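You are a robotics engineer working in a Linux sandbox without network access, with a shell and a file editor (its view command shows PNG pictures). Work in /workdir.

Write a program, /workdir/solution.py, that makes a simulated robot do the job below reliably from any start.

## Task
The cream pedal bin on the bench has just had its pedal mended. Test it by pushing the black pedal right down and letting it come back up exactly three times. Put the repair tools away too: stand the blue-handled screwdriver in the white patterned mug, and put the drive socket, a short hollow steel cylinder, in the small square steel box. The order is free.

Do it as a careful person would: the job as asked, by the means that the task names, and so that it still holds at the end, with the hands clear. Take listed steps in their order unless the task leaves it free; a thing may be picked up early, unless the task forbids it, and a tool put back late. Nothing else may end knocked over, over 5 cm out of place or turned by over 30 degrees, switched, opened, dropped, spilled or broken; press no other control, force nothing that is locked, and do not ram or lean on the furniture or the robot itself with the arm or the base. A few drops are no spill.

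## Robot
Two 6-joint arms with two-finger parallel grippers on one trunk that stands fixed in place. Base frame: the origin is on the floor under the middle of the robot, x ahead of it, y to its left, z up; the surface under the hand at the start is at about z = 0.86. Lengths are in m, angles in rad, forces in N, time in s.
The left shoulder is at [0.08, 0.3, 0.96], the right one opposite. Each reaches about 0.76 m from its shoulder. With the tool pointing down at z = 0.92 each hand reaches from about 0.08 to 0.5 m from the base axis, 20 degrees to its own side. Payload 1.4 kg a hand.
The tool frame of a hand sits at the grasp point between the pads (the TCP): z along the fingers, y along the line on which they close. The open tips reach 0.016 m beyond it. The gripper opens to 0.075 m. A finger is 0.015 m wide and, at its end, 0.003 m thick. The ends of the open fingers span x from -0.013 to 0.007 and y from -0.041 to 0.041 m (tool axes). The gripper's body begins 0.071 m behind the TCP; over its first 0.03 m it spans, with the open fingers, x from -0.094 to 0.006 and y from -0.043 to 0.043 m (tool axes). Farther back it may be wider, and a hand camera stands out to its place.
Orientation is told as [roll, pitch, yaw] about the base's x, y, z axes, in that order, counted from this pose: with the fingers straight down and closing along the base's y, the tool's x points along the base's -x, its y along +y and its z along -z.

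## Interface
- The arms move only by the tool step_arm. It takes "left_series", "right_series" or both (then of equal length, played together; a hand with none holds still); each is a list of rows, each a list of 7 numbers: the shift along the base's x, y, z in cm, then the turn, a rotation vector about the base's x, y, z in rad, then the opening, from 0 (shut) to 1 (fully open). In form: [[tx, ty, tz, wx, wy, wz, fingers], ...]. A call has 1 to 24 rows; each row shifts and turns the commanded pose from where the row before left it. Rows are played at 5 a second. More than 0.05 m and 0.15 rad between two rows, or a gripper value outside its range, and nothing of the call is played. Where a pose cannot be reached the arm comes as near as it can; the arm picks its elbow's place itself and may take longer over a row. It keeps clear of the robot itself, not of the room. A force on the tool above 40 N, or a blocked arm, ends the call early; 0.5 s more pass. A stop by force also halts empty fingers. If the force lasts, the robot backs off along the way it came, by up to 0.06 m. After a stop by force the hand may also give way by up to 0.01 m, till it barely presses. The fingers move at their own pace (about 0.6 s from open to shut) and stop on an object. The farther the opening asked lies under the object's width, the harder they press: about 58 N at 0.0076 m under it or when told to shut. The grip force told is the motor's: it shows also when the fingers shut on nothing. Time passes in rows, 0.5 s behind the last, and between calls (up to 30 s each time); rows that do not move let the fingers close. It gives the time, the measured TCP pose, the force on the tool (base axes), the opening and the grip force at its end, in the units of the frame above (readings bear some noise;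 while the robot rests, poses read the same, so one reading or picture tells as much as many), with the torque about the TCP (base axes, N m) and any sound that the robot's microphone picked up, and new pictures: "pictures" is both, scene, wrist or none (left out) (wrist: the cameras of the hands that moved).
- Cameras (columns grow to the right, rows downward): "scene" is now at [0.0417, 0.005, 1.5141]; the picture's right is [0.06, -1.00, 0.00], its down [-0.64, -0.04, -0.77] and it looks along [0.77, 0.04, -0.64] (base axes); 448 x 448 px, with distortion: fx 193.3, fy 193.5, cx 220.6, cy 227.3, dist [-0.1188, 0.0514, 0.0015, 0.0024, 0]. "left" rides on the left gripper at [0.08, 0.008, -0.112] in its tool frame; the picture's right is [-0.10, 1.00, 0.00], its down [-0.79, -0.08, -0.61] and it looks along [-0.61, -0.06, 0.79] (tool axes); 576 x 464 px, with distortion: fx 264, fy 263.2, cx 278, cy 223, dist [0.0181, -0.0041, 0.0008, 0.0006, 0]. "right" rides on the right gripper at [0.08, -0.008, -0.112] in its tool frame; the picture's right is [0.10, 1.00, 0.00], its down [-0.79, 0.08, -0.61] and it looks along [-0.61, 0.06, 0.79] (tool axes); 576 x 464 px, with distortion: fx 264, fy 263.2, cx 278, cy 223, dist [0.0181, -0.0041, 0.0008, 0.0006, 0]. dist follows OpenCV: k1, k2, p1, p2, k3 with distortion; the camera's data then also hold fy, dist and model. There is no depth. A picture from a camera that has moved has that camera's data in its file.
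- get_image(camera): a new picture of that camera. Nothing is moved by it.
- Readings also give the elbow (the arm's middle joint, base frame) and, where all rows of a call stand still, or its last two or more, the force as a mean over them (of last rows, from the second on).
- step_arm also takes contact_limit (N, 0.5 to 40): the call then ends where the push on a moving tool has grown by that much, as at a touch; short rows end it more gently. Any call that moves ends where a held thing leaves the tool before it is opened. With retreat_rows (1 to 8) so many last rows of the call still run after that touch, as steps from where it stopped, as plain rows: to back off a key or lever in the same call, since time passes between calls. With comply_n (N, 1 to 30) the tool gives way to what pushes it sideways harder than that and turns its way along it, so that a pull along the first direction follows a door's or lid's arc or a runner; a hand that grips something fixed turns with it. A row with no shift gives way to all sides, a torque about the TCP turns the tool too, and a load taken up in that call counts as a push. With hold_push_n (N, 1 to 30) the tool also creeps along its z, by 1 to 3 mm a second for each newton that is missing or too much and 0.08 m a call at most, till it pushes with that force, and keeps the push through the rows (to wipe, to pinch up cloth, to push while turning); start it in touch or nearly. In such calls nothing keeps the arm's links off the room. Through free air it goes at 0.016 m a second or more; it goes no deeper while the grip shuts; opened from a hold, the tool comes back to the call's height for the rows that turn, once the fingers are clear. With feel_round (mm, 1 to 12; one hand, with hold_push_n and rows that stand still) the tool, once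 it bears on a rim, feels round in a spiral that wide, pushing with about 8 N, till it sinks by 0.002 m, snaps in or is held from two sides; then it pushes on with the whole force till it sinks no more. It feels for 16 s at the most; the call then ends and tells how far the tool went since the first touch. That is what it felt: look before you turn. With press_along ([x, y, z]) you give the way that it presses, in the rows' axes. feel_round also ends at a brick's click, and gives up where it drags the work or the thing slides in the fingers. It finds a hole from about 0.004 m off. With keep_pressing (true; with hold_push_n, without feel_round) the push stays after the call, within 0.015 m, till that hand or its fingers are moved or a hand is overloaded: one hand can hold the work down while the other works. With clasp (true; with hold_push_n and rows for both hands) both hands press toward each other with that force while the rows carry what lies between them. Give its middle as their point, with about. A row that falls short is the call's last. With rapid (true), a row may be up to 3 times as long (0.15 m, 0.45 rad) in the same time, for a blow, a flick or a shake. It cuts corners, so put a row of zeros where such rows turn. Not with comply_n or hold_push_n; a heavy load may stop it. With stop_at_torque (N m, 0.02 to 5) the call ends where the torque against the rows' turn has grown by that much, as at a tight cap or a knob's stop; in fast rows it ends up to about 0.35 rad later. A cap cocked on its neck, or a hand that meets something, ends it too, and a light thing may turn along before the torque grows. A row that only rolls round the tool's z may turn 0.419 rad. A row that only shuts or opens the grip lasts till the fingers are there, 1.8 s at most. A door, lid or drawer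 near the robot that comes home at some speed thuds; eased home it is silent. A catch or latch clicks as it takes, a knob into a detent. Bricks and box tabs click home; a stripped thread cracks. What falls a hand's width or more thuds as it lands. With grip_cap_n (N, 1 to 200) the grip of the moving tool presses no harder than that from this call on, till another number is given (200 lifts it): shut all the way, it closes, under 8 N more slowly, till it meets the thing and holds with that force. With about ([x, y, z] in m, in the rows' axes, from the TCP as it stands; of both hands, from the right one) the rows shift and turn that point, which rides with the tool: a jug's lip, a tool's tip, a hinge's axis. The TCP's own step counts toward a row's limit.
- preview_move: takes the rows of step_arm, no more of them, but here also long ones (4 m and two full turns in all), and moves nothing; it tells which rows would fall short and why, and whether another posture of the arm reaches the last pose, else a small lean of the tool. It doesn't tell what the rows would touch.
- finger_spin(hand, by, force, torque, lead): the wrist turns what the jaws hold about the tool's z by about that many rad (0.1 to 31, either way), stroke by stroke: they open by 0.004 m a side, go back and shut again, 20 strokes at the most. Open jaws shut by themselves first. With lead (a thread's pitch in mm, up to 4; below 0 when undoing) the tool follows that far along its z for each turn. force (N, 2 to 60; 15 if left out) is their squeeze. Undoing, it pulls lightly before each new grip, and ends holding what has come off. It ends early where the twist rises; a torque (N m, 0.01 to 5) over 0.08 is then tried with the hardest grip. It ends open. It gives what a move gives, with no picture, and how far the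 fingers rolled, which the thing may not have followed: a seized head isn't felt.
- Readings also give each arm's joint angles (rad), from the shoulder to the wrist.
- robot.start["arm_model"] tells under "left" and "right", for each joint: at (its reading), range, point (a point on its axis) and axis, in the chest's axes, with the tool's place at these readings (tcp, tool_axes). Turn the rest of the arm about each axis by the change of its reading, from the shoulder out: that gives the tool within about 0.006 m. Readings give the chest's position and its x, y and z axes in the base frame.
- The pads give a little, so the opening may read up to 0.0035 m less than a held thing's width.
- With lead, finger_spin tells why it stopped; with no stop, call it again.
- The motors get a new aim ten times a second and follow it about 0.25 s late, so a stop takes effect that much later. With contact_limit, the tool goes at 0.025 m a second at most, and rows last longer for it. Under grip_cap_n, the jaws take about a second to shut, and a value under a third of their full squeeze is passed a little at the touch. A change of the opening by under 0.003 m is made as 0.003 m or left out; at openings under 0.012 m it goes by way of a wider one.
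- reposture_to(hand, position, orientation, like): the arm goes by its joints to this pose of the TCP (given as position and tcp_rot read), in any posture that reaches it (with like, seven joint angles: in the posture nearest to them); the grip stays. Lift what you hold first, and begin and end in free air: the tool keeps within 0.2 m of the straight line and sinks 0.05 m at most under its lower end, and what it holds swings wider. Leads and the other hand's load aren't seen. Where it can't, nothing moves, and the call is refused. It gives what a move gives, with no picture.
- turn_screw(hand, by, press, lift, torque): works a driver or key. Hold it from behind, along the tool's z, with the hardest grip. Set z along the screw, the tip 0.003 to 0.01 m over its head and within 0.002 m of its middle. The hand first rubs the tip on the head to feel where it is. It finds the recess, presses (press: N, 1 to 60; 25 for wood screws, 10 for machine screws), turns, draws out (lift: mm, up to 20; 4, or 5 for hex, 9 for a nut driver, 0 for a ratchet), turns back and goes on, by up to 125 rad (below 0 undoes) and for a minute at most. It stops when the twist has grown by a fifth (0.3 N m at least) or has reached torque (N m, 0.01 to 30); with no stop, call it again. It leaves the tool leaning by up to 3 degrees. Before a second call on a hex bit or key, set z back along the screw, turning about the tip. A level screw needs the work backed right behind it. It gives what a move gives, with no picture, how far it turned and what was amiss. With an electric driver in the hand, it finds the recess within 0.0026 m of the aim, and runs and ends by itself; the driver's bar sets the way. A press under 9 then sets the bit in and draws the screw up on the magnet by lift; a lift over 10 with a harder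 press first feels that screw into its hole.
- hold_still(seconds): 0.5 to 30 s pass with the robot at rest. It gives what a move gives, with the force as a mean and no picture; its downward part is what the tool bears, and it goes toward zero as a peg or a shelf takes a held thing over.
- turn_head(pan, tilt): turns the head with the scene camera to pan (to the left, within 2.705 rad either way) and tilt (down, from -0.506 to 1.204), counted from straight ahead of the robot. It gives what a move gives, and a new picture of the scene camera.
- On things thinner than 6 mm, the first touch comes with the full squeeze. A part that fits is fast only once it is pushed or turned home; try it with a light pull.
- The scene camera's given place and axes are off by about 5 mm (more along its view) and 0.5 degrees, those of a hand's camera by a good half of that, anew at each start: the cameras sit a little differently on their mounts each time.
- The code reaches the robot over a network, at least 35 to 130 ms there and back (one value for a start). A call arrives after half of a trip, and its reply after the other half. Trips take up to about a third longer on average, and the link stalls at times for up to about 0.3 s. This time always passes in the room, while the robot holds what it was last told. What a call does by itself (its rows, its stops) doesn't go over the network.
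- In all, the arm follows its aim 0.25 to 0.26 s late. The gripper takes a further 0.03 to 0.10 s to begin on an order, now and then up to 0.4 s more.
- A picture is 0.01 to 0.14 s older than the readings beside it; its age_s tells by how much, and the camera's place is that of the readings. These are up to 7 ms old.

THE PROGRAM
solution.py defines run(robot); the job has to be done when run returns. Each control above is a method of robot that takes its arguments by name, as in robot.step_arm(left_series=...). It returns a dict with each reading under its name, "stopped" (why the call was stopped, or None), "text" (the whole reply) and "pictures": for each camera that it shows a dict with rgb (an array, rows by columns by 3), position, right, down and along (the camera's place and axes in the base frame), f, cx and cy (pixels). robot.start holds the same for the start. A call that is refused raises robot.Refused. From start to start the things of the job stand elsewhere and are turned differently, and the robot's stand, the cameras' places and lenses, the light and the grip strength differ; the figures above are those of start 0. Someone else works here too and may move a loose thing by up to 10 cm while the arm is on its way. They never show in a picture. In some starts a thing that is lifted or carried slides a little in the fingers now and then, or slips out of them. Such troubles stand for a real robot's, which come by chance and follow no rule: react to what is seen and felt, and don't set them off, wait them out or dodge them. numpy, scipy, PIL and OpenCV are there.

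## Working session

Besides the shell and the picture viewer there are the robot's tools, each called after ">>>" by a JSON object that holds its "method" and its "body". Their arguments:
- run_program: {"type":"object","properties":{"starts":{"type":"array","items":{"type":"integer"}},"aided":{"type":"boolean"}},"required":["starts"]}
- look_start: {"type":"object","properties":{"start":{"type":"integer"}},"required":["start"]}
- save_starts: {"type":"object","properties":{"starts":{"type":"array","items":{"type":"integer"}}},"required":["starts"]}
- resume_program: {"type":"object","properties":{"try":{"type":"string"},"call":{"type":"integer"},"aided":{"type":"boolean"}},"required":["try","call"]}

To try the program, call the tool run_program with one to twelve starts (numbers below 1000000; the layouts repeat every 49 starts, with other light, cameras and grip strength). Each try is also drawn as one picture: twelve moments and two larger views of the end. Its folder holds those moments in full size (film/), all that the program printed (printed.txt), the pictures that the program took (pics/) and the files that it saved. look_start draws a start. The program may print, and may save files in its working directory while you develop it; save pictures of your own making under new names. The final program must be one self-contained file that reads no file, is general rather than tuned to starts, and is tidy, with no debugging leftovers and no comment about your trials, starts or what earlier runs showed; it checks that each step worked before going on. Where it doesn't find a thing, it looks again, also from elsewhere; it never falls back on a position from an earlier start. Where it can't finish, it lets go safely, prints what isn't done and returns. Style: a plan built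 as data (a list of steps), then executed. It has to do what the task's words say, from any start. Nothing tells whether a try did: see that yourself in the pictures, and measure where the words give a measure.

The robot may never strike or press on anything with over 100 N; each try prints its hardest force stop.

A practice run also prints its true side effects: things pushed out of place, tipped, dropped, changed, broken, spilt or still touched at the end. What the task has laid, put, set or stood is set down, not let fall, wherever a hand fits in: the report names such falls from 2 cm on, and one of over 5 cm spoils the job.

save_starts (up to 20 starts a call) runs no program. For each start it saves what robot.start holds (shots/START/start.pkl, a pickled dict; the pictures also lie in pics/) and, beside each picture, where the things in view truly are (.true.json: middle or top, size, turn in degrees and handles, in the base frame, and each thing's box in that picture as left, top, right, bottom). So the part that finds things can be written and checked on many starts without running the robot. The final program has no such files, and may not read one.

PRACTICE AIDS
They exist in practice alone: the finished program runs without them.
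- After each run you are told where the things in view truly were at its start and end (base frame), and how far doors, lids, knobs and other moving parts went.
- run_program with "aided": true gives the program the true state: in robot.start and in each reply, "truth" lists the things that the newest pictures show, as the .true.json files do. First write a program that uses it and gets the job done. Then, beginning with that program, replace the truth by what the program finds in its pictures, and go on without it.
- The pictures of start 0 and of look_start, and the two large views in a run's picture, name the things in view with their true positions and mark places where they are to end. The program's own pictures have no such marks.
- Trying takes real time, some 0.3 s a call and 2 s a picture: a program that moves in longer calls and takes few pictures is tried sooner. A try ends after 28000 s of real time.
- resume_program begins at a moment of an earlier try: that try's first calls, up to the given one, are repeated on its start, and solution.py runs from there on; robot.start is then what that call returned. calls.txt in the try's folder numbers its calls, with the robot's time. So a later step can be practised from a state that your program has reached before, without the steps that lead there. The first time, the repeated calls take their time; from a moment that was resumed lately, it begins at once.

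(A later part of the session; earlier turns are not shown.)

```bash
cd /workdir && cat src/plan.py
```

```text
from core import *  # dev

# ---------------------------------------------------------------- choosing poses

# position: the socket's middle, the screwdriver's grip point, the middle of the pedal's top, the foot
# of mug and box. axis: the socket's own, toward the screwdriver's tip, from the bin to its pedal.
Thing = namedtuple("Thing", "position axis")
Choice = namedtuple("Choice", "cost arm position orientation")

HOME_OF = {"socket": "box", "screwdriver": "mug"}
TIP_REACH = 0.133  # from the screwdriver's grip point
GRIP_PLACES = {"socket": [0.0], "screwdriver": [-0.015, -0.003, 0.009, 0.043]}
MUG_HEIGHT, MUG_FLOOR, BOX_FLOOR = 0.105, 0.006, 0.003
BIN_SETBACK, PEDAL_TRAVEL = 0.15, 0.026
HOVER, WORK_OPENING = 0.09, 0.05


def standing(thing):
    return abs(thing.axis[2]) > 0.7


def spheres_of(name, thing):
    """Spheres that cover a tool."""
    stations = {"socket": [(0, 0.018)],
                "screwdriver": [(-0.025, 0.015), (0, 0.015), (0.03, 0.014), (0.06, 0.01), (0.095, 0.005),
                                (TIP_REACH - 0.004, 0.004)]}[name]
    return np.array([[*(thing.position + along * thing.axis), radius] for along, radius in stations])


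def posts_of(things, without=()):
    """The things on the bench as obstacles. The mug's handle may point any way."""
    posts = []
    for name, thing in things.items():
        x, y, z = thing.position
        if name == "pedal":
            posts.append(Post(*(thing.position - BIN_SETBACK * thing.axis)[:2], 0.125, TABLE + 0.39))
        if name in without:
            continue
        if name == "pedal":
            posts += [Post(*(thing.position + k * np.cross(Z, thing.axis))[:2], 0.026, z) for k in (-0.023, 0, 0.023)]
        elif name == "mug":
            posts.append(Post(x, y, 0.043, TABLE + MUG_HEIGHT, 0.5))
        elif name == "box":
            posts.append(Post(x, y, 0.04, TABLE + 0.025, 0.8))
        else:
            posts += [Post(x, y, radius, z + radius) for x, y, z, radius in spheres_of(name, thing)]
    return posts


def in_hand(thing, position, orientation):
    """A thing as seen from a tool pose."""
    return Thing((thing.position - position) @ orientation, thing.axis @ orientation)


def way_out(orientation):
    """The direction in which a hand backs away from the bench: up and along its fingers."""
    return unit(Z - orientation[..., 2])


def reach_cost(arm, waypoints, orientations, posts, opening=WORK_OPENING, load=NO_LOAD):
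    """How cramped the arm is at the worst waypoint, for each orientation; inf where it will not do."""
    q, room = arm.inverse(np.stack(np.broadcast_arrays(*waypoints)), orientations)
    room, gap = room.min(0), np.full(len(orientations), -1.0)
    reached = room > 0.03
    gap[reached] = arm.clearance(q[:, reached], posts, opening, load, at_work=True).min(0)
    twist = 0.5 * np.abs(q[0, :, 4] - np.pi / 2) + 0.1 * np.abs(q[0, :, 5])
    return np.where(gap > 0, 8 * np.maximum(0.22 - room, 0) + np.interp(gap, [0, 0.012, 0.03], [5, 1.4, 0]) + twist, np.inf)


def cheapest(arm, costs, positions, orientations):
    best = np.argmin(costs)
    return Choice(costs[best], arm, np.broadcast_to(positions, (len(costs), 3))[best], orientations[best])


def best_of(choices):
    return min(choices, key=lambda choice: choice.cost)


def grasp_orientations(headings, pitches, banks):
    """Tool x toward the heading, banked about that line, pitched about the closing line."""
    return turn(Z, headings + np.pi) @ turn(X, banks) @ turn(-Y, pitches) @ FINGERS_DOWN


def grasp_points(positions, orientations):
    """Where the TCP goes: it lies a little off the middle of the pads. A leaning hand takes hold nearer its
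    tips, which keeps its camera off the bench."""
    return positions + (0.0055 + 0.014 * (1 + orientations[..., 2:, 2])) * Z + orientations[..., 0] * [0.005, 0.005, 0]


def grasp_cost(arm, positions, orientations, posts):
    points = grasp_points(positions, orientations)
    waypoints = [points, points + HOVER * way_out(orientations), points + 0.05 * Z]
    bank, tilt = orientations[:, 2, 1], 1 + orientations[:, 2, 2]
    return reach_cost(arm, waypoints, orientations, posts) + 15 * bank ** 2 + 2 * tilt


def into_box(arm, hold, orientation, things):
    """The tool pose that sets the socket, held at this orientation, on the floor of the box."""
    box = things["box"]
    spins, tilts = grid(np.arange(0, 2 * np.pi, 0.15), [0, -0.15, 0.15, -0.3, 0.3])
    orientations = turn(Z, spins) @ orientation @ turn(Y, tilts)
    positions = box.position + (BOX_FLOOR + 0.015) * Z - orientations @ hold.position
    costs = reach_cost(arm, [positions, positions + HOVER * way_out(orientations), positions + 0.05 * Z],
                       orientations, posts_of(things, ("socket", "box")), 0.04)
    diagonal = np.cos(4 * (heading(orientations[..., 1]) - heading(box.axis)))
    return cheapest(arm, costs + 6 * np.abs(tilts) + 0.1 * diagonal, positions, orientations)


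def into_mug(arm, hold, _, things):
    """The tool pose that stands the screwdriver on its tip in the mug. The tip has to be on the camera's side."""
    if hold.axis[0] < 0:
        return Choice(np.inf, arm, None, None)
    mug = things["mug"]
    out = level(arm.azimuth(mug.position))
    spins, leans, shifts = grid(np.arange(0, 2 * np.pi, 0.1), np.linspace(-0.3, 0.3, 7), [0.004, 0.014])
    upright = Rotation.align_vectors([-Z], [hold.axis])[0].as_matrix()
    orientations = turn(np.cross(Z, out), leans) @ turn(Z, spins) @ upright
    down = orientations @ hold.axis
    tips = mug.position + (MUG_FLOOR + 0.05) * Z - shifts[:, None] * out + 0.05 * down
    positions = tips - orientations @ (hold.position + TIP_REACH * hold.axis)
    waypoints = [positions, positions - 0.06 * down, positions - 0.16 * down, positions - 0.06 * orientations[..., 2]]
    costs = reach_cost(arm, waypoints, orientations, posts_of(things, ("screwdriver",)))
    return cheapest(arm, costs + 25 * leans ** 2 + 60 * shifts, positions, orientations)


INTO = {"socket": into_box, "screwdriver": into_mug}


def choose_grasp(arms, name, things, detour):
    """The best grasp, and whether the tool can go straight home from it. A grasp that only serves
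    to set the tool down elsewhere costs a detour more."""
    thing, posts, choices = things[name], posts_of(things, (name,)), []
    if standing(thing):
        groups = [(np.arange(0, 2 * np.pi, 0.15), pitch, 0.0) for pitch in np.arange(0.0, 1.0, 0.07)]
    else:
        flips = np.arange(0, 2 * np.pi, np.pi / 2 if name == "socket" else np.pi)
        groups = [(heading(thing.axis) + flip, pitch, np.linspace(-0.6, 0.6, 13))
                  for flip, pitch in product(flips, np.arange(-0.45, 0.95, 0.15))]
    for arm, group, along in product(arms, groups, GRIP_PLACES[name]):
        orientations, centre = grasp_orientations(*grid(*group)), thing.position + along * thing.axis
        grasp = cheapest(arm, grasp_cost(arm, centre, orientations, posts) + 30 * abs(along),
                         grasp_points(centre, orientations), orientations)
        if np.isfinite(grasp.cost):
            home = INTO[name](arm, in_hand(thing, grasp.position, grasp.orientation), grasp.orientation, things)
            choices += [(grasp._replace(cost=grasp.cost + home.cost + 40 * grasp.orientation[2, 1] ** 2), True),
                        (grasp._replace(cost=grasp.cost + detour), False)]
    if not choices:
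        raise Trouble(f"no hand can grasp the {name}")
    return min(choices, key=lambda choice: choice[0].cost)


def choose_relay(arms, arm, name, hold, orientation, things, edge):
    """Where to set a tool down so that it can be taken again and brought home: on the strip between the pedal
    and the edge of the bench, which lies `edge` in front of it, and sideways no farther out than tool and home."""
    thing, home, pedal = things[name], things[HOME_OF[name]], things["pedal"]
    taker, across = min(arms, key=lambda other: norm(home.position - other.base)), np.cross(Z, pedal.axis)
    bounds = (np.array([thing.position, home.position, pedal.position]) - pedal.position) @ across
    sides, forths, spins = grid(np.linspace(bounds.min(), bounds.max(), 9), np.linspace(0.03, edge - 0.065, 6),
                                np.arange(0, 2 * np.pi, 0.2))
    spots = pedal.position + sides[:, None] * across + forths[:, None] * pedal.axis
    spots[:, 2] = thing.position[2]
    orientations = turn(Z, spins) @ orientation
    positions, posts = spots - orientations @ hold.position, posts_of(things, (name,))
    costs = reach_cost(arm, [positions, positions + HOVER * way_out(orientations), positions + 0.05 * Z],
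                       orientations, posts, load=spheres_of(name, hold))
    free, retakes = np.isfinite(costs), []
    if standing(thing):
        headings, options = taker.azimuth(spots[free]) + np.pi, product((0.2, 0.5, 0.8), [0.0])
    else:
        headings = heading(orientations[free] @ hold.axis)
        options = product(np.arange(-0.45, 0.35, 0.15), (0, -0.15, 0.15, -0.3, 0.3))
    for pitch, bank in options:
        model = grasp_orientations(0.0, pitch, 0.0)
        held = in_hand(Thing(0 * X, Z if standing(thing) else X), grasp_points(0 * X, model), model)
        onward = INTO[name](taker, held, model, things).cost
        retakes.append(grasp_cost(taker, spots[free], grasp_orientations(headings, pitch, bank), posts)
                       + 40 * bank ** 2 + min(onward, 10))
    costs[free] += np.minimum(np.min(retakes, 0), 20)
    return cheapest(arm, costs + 3 * norm(spots - thing.position), positions, orientations)


def choose_press(arms, things):
    """The tool pose on the pedal that lets a soft arm push hardest while keeping clear of the bin."""
    pedal, choices = things["pedal"], []
    for arm in arms:
        azimuth = arm.azimuth(pedal.position)
        swerves, tilts, rolls = grid(np.linspace(-0.4, 0.4, 5), np.arange(0.3, 1.3, 0.04), [-1.6, -1.3, 1.3, 1.6])
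        orientations = leaning(azimuth + swerves, tilts, rolls)
        positions = pedal.position + 0.005 * pedal.axis + 0.004 * Z - orientations @ FINGERTIP
        waypoints = [positions, positions + HOVER * way_out(orientations), positions - (PEDAL_TRAVEL + 0.005) * Z]
        costs = reach_cost(arm, waypoints, orientations, posts_of(things, ("pedal",)), 0.0)
        lags = np.abs(arm.torques(arm.inverse(positions, orientations)[0], -Z) / STIFFNESS)
        costs += 400 * lags[:, :3].max(1) + 100 * lags[:, 3:].max(1)
        choices.append(cheapest(arm, costs, positions, orientations))
    return best_of(choices)


def choose_view(arm, point, posts, distance, steepness, near=None):
    """A pose from which the hand's camera has a clear sight of a point, looking down at about that slope."""
    swerves, tilts, rolls, sides, farther = grid(np.linspace(-0.9, 0.9, 7), np.arange(0.1, 1.3, 0.15),
                                                 np.linspace(-1.2, 1.2, 5), [-0.6, 0, 0.6], [1.0, 1.3, 1.7])
    orientations = leaning(arm.azimuth(point) + swerves, tilts, rolls)
    sights = (orientations @ unit(np.stack([0 * sides - 0.38, sides, 0 * sides + 1], -1))[..., None])[..., 0]
    positions = point - (distance * farther)[:, None] * sights - orientations @ HAND_CAMERA
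    q, room = arm.inverse(positions, orientations)
    gap = arm.clearance(q, posts)
    costs = 4 * np.abs(np.arcsin(-sights[:, 2]) - steepness) + 2 * farther + 0.3 * np.abs(q[:, 5])
    costs += 0.5 * np.abs(q[:, 4] - np.pi / 2) + 60 * np.maximum(0.05 - gap, 0) + (9 if len(arm.load) else -1) * (sides == 0)
    if near is not None:
        costs += 8 * norm(positions - near.position) + norm(q - arm.inverse(near.position, near.orientation)[0])
    return cheapest(arm, np.where((room > 0.1) & (gap > 0.025), costs, np.inf), positions, orientations)
```

```bash
cd /workdir && cat src/job.py
```

```text
from vision import *  # dev

# ---------------------------------------------------------------- the job

THINGS = ["pedal", "mug", "screwdriver", "box", "socket"]
HEAD_TILT = 0.85
NEAR = 0.04

# A tool in a hand: how it lies in the tool frame, and the hand's pose when it took it.
Hold = namedtuple("Hold", "name thing position orientation")


def levelled(axis):
    return Z if abs(axis[2]) > 0.7 else level(heading(axis))


def thing_of(name, fit):
    """The thing that a fit shows. The mug goes by its rim."""
    offset = MUG_HEIGHT * (fit.orientation[:, 2] - Z) if name == "mug" else 0.0
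    return Thing(fit.position + offset, levelled(fit.orientation @ fit.shape.axis))


def sticks_out(view, mouth):
    """Whether the screwdriver's handle shows over the mouth of the mug."""
    note("blue", view.share("blue", view.window(mouth + 0.025 * Z, 0.05)))  # dev
    return view.share("blue", view.window(mouth + 0.025 * Z, 0.05)) > 0.02


def shows_socket(view, box):
    """Whether the socket shows in the box, standing or lying. It brings strong edges to the floor, which has
    none but its thin stamped rings."""
    floor = block(*[np.linspace(-0.026, 0.026, 53)] * 2, BOX_FLOOR).reshape(53, 53, 3)
    eye = (view.origin - box.position) @ box.orientation
    over_wall = np.abs(floor + (eye - floor) * 0.022 / eye[2])[..., :2].max(-1) < 0.028
    floor = box.position + floor @ box.orientation.T
    light = cv2.morphologyEx(view.sample(view.tones, floor)[..., 0], cv2.MORPH_CLOSE, np.ones((4, 4)))
    slopes = np.hypot(*np.gradient(light))[over_wall & (view.sample(view.seen, floor) > 0.9)]
    note("boxed", slopes.mean(), len(slopes))  # dev
    return len(slopes) > 500 and slopes.mean() > 0.038


class Job:
    def __init__(self, robot):
        self.body = Body(robot)
        self.arms = self.body.arms
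        self.pan = self.body.state["head pan, tilt"][0]
        self.parks = {arm: np.array([-abs(arm.azimuth(arm.aim[0])) - 1.05, 0.05, 1.65, 1.1, np.pi / 2, 0])
                      for arm in self.arms}
        self.things, self.lost, self.edge = {}, set(THINGS), None
        self.refuted = {name: [] for name in THINGS}  # places where a close look has not shown the thing
        self.holds, self.stowed, self.presses = {}, set(), 0
        self.released = set()  # tools that have left the fingers and may be in their homes
        self.upset = False  # whether a thing may have fallen over

    def place(self, name, thing):
        """Remember a thing, at the height at which it must really rest."""
        self.things[name] = Thing(np.r_[thing.position[:2], TABLE + REST[name]], levelled(thing.axis))
        self.lost.discard(name)

    def taken(self):
        return self.stowed | {hold.name for hold in self.holds.values()}

    def posts(self):
        """The obstacles to travel round. They count larger than they are, since a soft arm sags and trails."""
        posts = posts_of(self.things, self.taken())
        if "screwdriver" in self.released:
            posts.append(Post(*self.things["mug"].position[:2], 0.055, TABLE + 0.175))
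        return [post._replace(radius=1.12 * post.radius, top=post.top + 0.015) for post in posts]

    # ---- looking

    def picture(self, camera):
        return self.body.call("get_image", camera=camera)["pictures"][camera]

    def head_view(self, swerve=0.0):
        if norm(np.subtract(self.body.state["head pan, tilt"], [self.pan + swerve, HEAD_TILT])) > 0.03:
            self.body.call("turn_head", pan=self.pan + swerve, tilt=HEAD_TILT)
        hidden = [part for arm in self.arms for part in arm_outline(arm)]
        return View(self.picture("scene"), 0.55 * level(self.pan) + TABLE * Z, 0.35, hidden)

    def hand_view(self, arm, name, point):
        """A hand's picture in which to seek a thing. The mug's pattern must not pass for the socket."""
        hidden = hand_outline(arm) + load_outline(arm)
        if name == "socket" and "mug" not in self.lost:
            hidden.append(self.things["mug"].position + np.vstack([circle(0.034, 12), circle(0.043, 12, MUG_HEIGHT)]))
        return View(self.picture(arm.name), point, 0.1, hidden)

    def locate(self, view, name):
        """Place a thing anew from a head picture, near its last place if it is there. A hidden one keeps its place."""
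        areas = [(0.55 * level(self.pan) + (TABLE + REST[name]) * Z, 0.6)]
        if name not in self.lost:
            position, axis = self.things[name]
            if view.sample(view.seen, position + SHAPES[name][0].edges[:, 0] @ turn(Z, heading(axis)).T).mean() < 0.9:
                return
            areas.insert(0, (position, 0.13))
        self.lost.add(name)
        for around, reach in areas:
            for fit in view.fits(SHAPES[name][:1], FROM_HEAD, around, reach):
                if all(norm(fit.position - wrong) > 0.025 for wrong in self.refuted[name]):
                    note("glance", name, fit)  # dev
                    self.place(name, thing_of(name, fit))
                    return
        note("glance", name, None)  # dev

    def glance(self, swerve=0.0):
        view = self.head_view(swerve)
        self.locate(view, "pedal")
        if "pedal" in self.things:
            self.edge = self.edge or front_edge(view, self.things["pedal"])
            view.hide(off_limits(self.things["pedal"], self.edge))
            for name in THINGS[1:]:
                if name not in self.taken():
                    self.locate(view, name)

    def lookouts(self, name):
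        """Poses from which the hands' cameras see the bench, high over all that may stand there but the bin."""
        pedal = self.things["pedal"]
        posts = self.posts() + [Post(*pedal.position[:2], 0.7, TABLE + MUG_HEIGHT)]
        points = pedal.position + 0.07 * pedal.axis + np.outer(np.linspace(-0.3, 0.3, 5), np.cross(Z, pedal.axis))
        points[:, 2] = TABLE + REST[name]
        for point in sorted(points, key=lambda point: norm(point - self.things.get(name, pedal).position)):
            lookout = best_of(choose_view(arm, point, posts, 0.25, 1.0) for arm in self.holds or self.arms)
            if np.isfinite(lookout.cost):
                yield lookout, point, posts

    def find(self, name):
        """Place a thing anew: with the head; if need be with the arms out of its way and turned to either side;
        or else with the hands."""
        for swerve in (0.0, 0.0, 0.45, -0.45):
            self.glance(swerve)
            if name not in self.lost:
                return
            self.park()
        for (_, arm, position, orientation), point, posts in self.lookouts(name) if "pedal" in self.things else ():
            self.park(keep=arm)
            arm.travel(position, orientation, posts)
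            view = self.hand_view(arm, name, point)
            view.hide(off_limits(self.things["pedal"], self.edge) if name != "pedal" else [])
            for fit in view.fits(SHAPES[name], FROM_HAND, point, 0.28)[:1]:
                note("spot", name, fit)  # dev
                self.place(name, thing_of(name, fit))
                self.refuted[name].clear()
                return
            self.glance()
            if name not in self.lost:
                return
        raise Trouble(f"the {name} is not to be found")

    def survey(self):
        self.glance()
        for name in THINGS:
            if name in self.lost:
                self.find(name)

    def spot(self, view, name, before=None, style=FROM_HAND):
        """Find a thing in a hand's picture: where it was just seen, or else around its known place.
        If it is not there, it counts as lost."""
        fits = [fit for fit in [view.refine(before, FOLLOWING)] if fit.score > 0.3 * before.score] if before else []
        if not fits or fits[0].score < 0.6 * before.score:
            hint = thing_of(name, before) if before else self.things[name]
            fits = view.fits(SHAPES[name][:3 if self.upset else 1], style, hint.position, 0.13, hint) or fits
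        note("spot", name, fits[0] if fits else None)  # dev
        if not fits:
            self.lost.add(name)
            self.refuted[name].append(self.things[name].position)
            return None
        self.place(name, thing_of(name, fits[0]))
        return fits[0]

    # ---- moving

    def raise_hands(self):
        """Lift both hands from where they start, and swing them out of the head's view."""
        for arm in self.arms:
            arm.get_in_step()
        self.body.play({arm: arm.straight(arm.aim[0] + 0.08 * Z, step=0.045) for arm in self.arms})
        self.body.play({arm: arm.swing([self.parks[arm]]) for arm in self.arms})

    def parked(self, arm):
        return norm(arm.aim[0] - arm.forward(self.parks[arm])[0]) < 0.03

    def park(self, keep=None):
        for arm in self.arms:
            if arm is not keep and not self.parked(arm):
                arm.travel(*arm.forward(self.parks[arm])[:2], self.posts())

    def close_in(self, name, choice):
        """Come near a pose that was planned for a thing, looking at the thing from two distances.
        Gives the thing as the hand sees it and the pose that goes with that; None if the plan no longer fits."""
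        _, arm, position, orientation = choice
        planned, fit = self.things[name], None
        self.park(keep=arm)
        for distance in (HOVER, NEAR):
            camera = position + orientation @ HAND_CAMERA - planned.position
            while unit(camera + distance * way_out(orientation))[2] < 0.33 and distance < HOVER:
                distance += 0.01
            if fit:
                arm.glide(position + distance * way_out(orientation), orientation)
            else:
                arm.travel(position + distance * way_out(orientation), orientation, self.posts())
            fit = self.spot(self.hand_view(arm, name, planned.position), name, fit)
            if not fit:
                break
            seen = thing_of(name, fit)
            spin = heading(turn(Z, -heading(planned.axis)) @ seen.axis)
            spin = {"screwdriver": spin, "socket": np.arctan(np.tan(spin))}.get(name, 0.0)
            position = seen.position + turn(Z, spin) @ (choice.position - planned.position)
            orientation = turn(Z, spin) @ choice.orientation
            moved = norm((seen.position - planned.position)[:2]) > 0.03 or abs(spin) > 0.25
            if moved or standing(seen) != standing(planned) or arm.inverse(position, orientation)[1] < 0:
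                break
        else:
            return seen, position, orientation
        arm.move(arm.aim[0] + (HOVER - distance) * way_out(orientation))
        return None

    def approach(self, name, choose):
        """Plan a pose at a thing and come near it; plan anew whenever the thing turns out to be elsewhere."""
        for count in range(5):
            if count == 0 or name in self.lost:
                self.find(name)
            choice = choose()
            if not np.isfinite(choice.cost):
                raise Trouble(f"no hand can work at the {name}")
            note("choice", name, choice)  # dev
            found = self.close_in(name, choice)
            if found:
                return choice.arm, *found
        raise Trouble(f"the {name} is not seen at any one place")

    # ---- the tools

    def pick_up(self, name, detour):
        """Grasp a tool and lift it. Gives the arm, and whether the tool can go straight home from that grasp."""
        plans = []

        def choose():
            plans.append(choose_grasp(self.arms, name, self.things, detour))
            plans[-1][0].arm.grip = WORK_OPENING / FULL_OPENING
            return plans[-1][0]

        arm, seen, position, orientation = self.approach(name, choose)
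        arm.glide(position + 0.014 * Z, orientation, step=0.012)
        arm.settle(position, across=Z)
        if arm.lower(position, -Z, 0.02, 0.02):
            # What lies higher than it looked also lies nearer to the camera.
            higher = arm.lowest_tip + REST[name] - seen.position[2]
            shift = higher * (Z + orientation @ unit(HAND_CAMERA) * [1, 1, 0])
            seen = seen._replace(position=seen.position + shift)
            note("higher", name, higher)  # dev
            if name == "socket":
                arm.move(arm.aim[0] + 0.008 * Z)
                arm.settle(position + shift, across=Z)
        hold = in_hand(seen, *arm.pose)
        note("grasp", name, position, arm.pose[0], arm.aim[0], hold)  # dev
        arm.set_grip(0.0)
        if arm.opening >= 0.034:  # a finger has caught on the edge of the bench
            arm.move(arm.aim[0] + 0.025 * Z, step=0.005)
        if not EMPTY < arm.opening < 0.034:
            arm.set_grip(WORK_OPENING)
            raise Trouble(f"the fingers did not get the {name}")
        self.picture(arm.name)  # dev
        # The closing fingers centre the tool, and square up the long one.
        hold = Thing(hold.position * [1, 0, 1], hold.axis if name == "socket" else unit(hold.axis * [1, 0, 1]))
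        self.holds[arm], arm.load = Hold(name, hold, position, orientation), spheres_of(name, hold)
        self.released.discard(name)
        arm.move(arm.aim[0] + 0.05 * Z, step=0.015)
        return arm, plans[-1][1]

    def let_go(self, arm, opening):
        name, hold, _, _ = self.holds.pop(arm)
        position, orientation = arm.pose
        self.place(name, Thing(position + orientation @ hold.position, orientation @ hold.axis))
        self.released.add(name)
        arm.load = NO_LOAD
        arm.set_grip(opening)

    def empty_hands(self):
        """Set what is held on a handy part of the bench, or else back where it was taken."""
        for arm, (name, hold, position, orientation) in list(self.holds.items()):
            goal = choose_relay(self.arms, arm, name, hold, orientation, self.things, self.edge)
            note("choice", "relay", goal)  # dev
            if np.isfinite(goal.cost):
                position, orientation = goal.position, goal.orientation
            self.park(keep=arm)
            arm.travel(position + 0.04 * Z, orientation, self.posts())
            if not arm.lower(position, -Z, 0.035, 0.035):
                raise Trouble(f"the {name} does not meet the bench")
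            self.let_go(arm, WORK_OPENING)
            self.released.discard(name)
            arm.move(arm.aim[0] + HOVER * way_out(orientation), step=0.02)

    def put_in_box(self, arm):
        _, hold, _, upright = self.holds[arm]
        _, _, position, orientation = self.approach("box", lambda: into_box(arm, hold, upright, self.things))
        short = position - orientation[:, 2] * [0.014, 0.014, 0]  # the wrist gives outward on the way down
        arm.glide(short + 0.032 * Z, orientation)
        arm.settle(short, across=Z)
        if not arm.lower(position, -Z, 0.016, 0.025):
            raise Trouble("the socket does not meet the floor of the box")
        self.let_go(arm, 0.037)
        arm.move(arm.aim[0] + 0.035 * Z, step=0.012)
        arm.glide(position + HOVER * way_out(orientation), orientation)
        view = self.hand_view(arm, "box", position)
        box = self.spot(view, "box")
        if not (box and shows_socket(view, box)):
            raise Trouble("the socket is not seen in the box")

    def way_into_mug(self, arm):
        goal = into_mug(arm, self.holds[arm].thing, None, self.things)
        if not np.isfinite(goal.cost):
            raise Trouble("the screwdriver cannot be stood in the mug from this grasp")
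        return goal

    def sight_mug(self, arm):
        """Look at the mug past the screwdriver until two looks agree. Gives its height, and the last view."""
        before = None
        for count, steepness in enumerate((0.85, 0.6, 0.85, 0.6, 1.0, 0.7)):
            if count == 0 or "mug" in self.lost:
                self.find("mug")
                self.park(keep=arm)
            mug, goal = self.things["mug"], self.way_into_mug(arm)
            lookout = choose_view(arm, mug.position + 0.07 * Z, self.posts(), 0.2, steepness,
                                  goal._replace(position=goal.position + 0.12 * Z))
            if np.isfinite(lookout.cost):
                arm.travel(lookout.position, lookout.orientation, self.posts())
                view = self.hand_view(arm, "mug", mug.position)
                fit = self.spot(view, "mug", style=AT_A_STRETCH)
                if not fit:
                    continue
                seen = thing_of("mug", fit)
                if before is not None and norm(seen.position - before) < 0.018:
                    self.place("mug", Thing((seen.position + before) / 2, Z))
                    return (seen.position + before)[2] / 2, view
                before = seen.position
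        raise Trouble("the mug is not seen at any one place")

    def stand_in_mug(self, arm):
        height, view = self.sight_mug(arm)
        goal, hold = self.way_into_mug(arm), self.holds[arm].thing
        note("choice", "mug", goal)  # dev
        position, down = goal.position + (height - TABLE) * Z, goal.orientation @ hold.axis
        mouth = self.things["mug"].position + MUG_HEIGHT * Z
        arm.travel(position - 0.15 * down, goal.orientation, self.posts() + [Post(*mouth[:2], 0.06, height + 0.115)])
        arm.glide(position - 0.12 * down, goal.orientation)
        arm.settle(position, across=down)
        self.picture("scene")  # dev
        if not arm.lower(position, down, 0.022, 0.03):
            raise Trouble("the screwdriver does not meet the floor of the mug")
        collar = hold.position + np.linspace(0.045, 0.055, 5)[:, None] * hold.axis + block(0, [-0.004, 0, 0.004], 0)[:, None]
        bare = View(self.picture(arm.name), mouth, 0, [], view.wood).share("blue", arm.pose[0] + collar @ arm.pose[1].T)
        note("bare", bare)  # dev
        if bare > 0.5:
            raise Trouble("the screwdriver has gone down in front of the mug")
        self.let_go(arm, 0.06)
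        arm.move(arm.aim[0] - 0.07 * goal.orientation[:, 2] + 0.02 * Z, step=0.015)
        if not sticks_out(View(self.picture(arm.name), mouth, 0, [], view.wood), mouth):
            self.park()
            if not sticks_out(self.head_view(heading(mouth) - self.pan), mouth):
                raise Trouble("the screwdriver is not seen in the mug")

    def at_home(self, name):
        """Have a good look whether a tool is in its home. The screwdriver has to show there from two sides."""
        home = HOME_OF[name]
        self.find(home)
        height, distance, steepness = {"box": (0.0, 0.17, 1.2), "mug": (MUG_HEIGHT, 0.2, 0.6)}[home]
        point = self.things[home].position + height * Z
        lookout = best_of(choose_view(arm, point, self.posts(), distance, steepness) for arm in self.arms)
        if not np.isfinite(lookout.cost):
            return False
        self.park(keep=lookout.arm)
        lookout.arm.travel(lookout.position, lookout.orientation, self.posts())
        view = self.hand_view(lookout.arm, home, point)
        self.park()
        if home == "box":
            return any(shows_socket(view, box) for box in view.fits(SHAPES[home], FROM_HAND, point, 0.13)[:1])
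        return sticks_out(view, point) and sticks_out(self.head_view(heading(point) - self.pan), point)

    def put_away(self, name):
        """Bring a tool home. It is set down and taken anew if it cannot get there as it is held."""
        if name in self.released and self.at_home(name):
            self.stowed.add(name)
            return
        if HOME_OF[name] in self.lost:
            self.find(HOME_OF[name])
        for detour in (4, 9, 20):
            arm, direct = self.pick_up(name, detour)
            hold = self.holds[arm]
            if direct and np.isfinite(INTO[name](arm, hold.thing, hold.orientation, self.things).cost):
                {"socket": self.put_in_box, "screwdriver": self.stand_in_mug}[name](arm)
                self.stowed.add(name)
                return
            self.empty_hands()
        raise Trouble(f"no hand can bring the {name} to the {HOME_OF[name]}")

    # ---- the pedal

    def lid_open(self):
        """Whether the head sees the bin's dark mouth in place of its lid."""
        view, pedal = self.head_view(), self.things["pedal"]
        mouth = pedal.position - BIN_SETBACK * pedal.axis + circle(0.05, 12, 0.29)
        light = np.median(view.sample(view.tones, mouth)[..., 0])
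        note("lid", light)  # dev
        return light < -0.2

    def push_down(self, arm):
        """From a touch on the pedal, push until it clicks at the bottom; if need be harder, without letting go."""
        position, orientation = arm.pose
        self.body.sounds = ""
        try:
            for effort in (1.0, 1.1, 1.18):
                sunk = (position - arm.pose[0] + (orientation - arm.pose[1]) @ FINGERTIP)[2]
                arm.bear_down(max(PEDAL_TRAVEL + 0.005 - sunk, 0.008), effort)
                note("push", arm.pose[0] - position + (arm.pose[1] - orientation) @ FINGERTIP, arm.inverse(*arm.aim)[0] - arm.inverse(*arm.pose)[0], self.body.sounds)  # dev
                self.lid_open()  # dev
                if "click" in self.body.sounds:
                    return
            raise Trouble("the pedal does not go right down")
        finally:
            self.presses += "click" in self.body.sounds

    def press_pedal(self, number):
        def choose():
            choice = choose_press(self.arms, self.things)
            choice.arm.grip = 0.0
            return choice

        while self.presses < number:
            arm, _, position, orientation = self.approach("pedal", choose)
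            arm.glide(position + 0.012 * Z, orientation, step=0.012)
            arm.settle(position, across=Z)
            if not arm.lower(position - 0.004 * Z, -Z, 0.025, 0.025):
                raise Trouble("the fingers do not meet the pedal")
            touch = arm.pose
            self.picture(arm.name)  # dev
            self.push_down(arm)
            arm.play(arm.swing([arm.inverse(touch[0] + 0.004 * Z, touch[1])[0]], 0.015))
            arm.glide(position + NEAR * way_out(orientation), orientation)
            note("released", self.body.sounds)  # dev
        if self.lid_open():
            raise Trouble("the pedal has not come back up: the lid is still open")

    # ---- running the plan

    def recover(self):
        """After a trouble: note what has left the fingers, back away from the bench and clear the view."""
        self.upset = True
        self.body.call("hold_still", seconds=1.5)
        for arm in self.arms:
            position, orientation = arm.aim
            away = 0.07 * way_out(orientation)
            if arm in self.holds and arm.opening < EMPTY:
                self.let_go(arm, 0.0)
            elif arm in self.holds:
                lowest = min(position + arm.load[:, :3] @ orientation.T, key=lambda point: point[2])
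                in_mug = "mug" in self.things and norm((lowest - self.things["mug"].position)[:2]) < 0.08
                away = max(TABLE + (MUG_HEIGHT + 0.03 if in_mug else 0.09) - lowest[2], 0) * Z
            while norm(away) > 0.02 and arm.inverse(position + away, orientation)[1] < 0:
                away *= 0.8
            if not self.parked(arm):
                arm.move(position + away, step=0.02)
            arm.get_in_step()
        self.park(keep=next(iter(self.holds), None))

    def attempt(self, step):
        for _ in range(step.tries):
            try:
                self.empty_hands()
                step.action(self, *step.arguments)
                return True
            except Trouble as trouble:
                print(f"{step.words}: {trouble}")
            try:
                self.recover()
            except Trouble as trouble:
                print(f"backing away: {trouble}")
        return False


Step = namedtuple("Step", "words action arguments tries")

PLAN = [
    Step("clear the view", Job.raise_hands, (), 1),
    Step("find the things", Job.survey, (), 1),
    Step("put the socket in the box", Job.put_away, ("socket",), 5),
    Step("first press of the pedal", Job.press_pedal, (1,), 3),
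    Step("second press of the pedal", Job.press_pedal, (2,), 3),
    Step("third press of the pedal", Job.press_pedal, (3,), 3),
    Step("stand the screwdriver in the mug", Job.put_away, ("screwdriver",), 5),
    Step("take the hands away", Job.park, (), 3),
]


def run(robot):
    job = Job(robot)
    undone = [step.words for step in PLAN if not job.attempt(step)]
    print("Not done: " + "; ".join(undone) if undone else "All done.")
```

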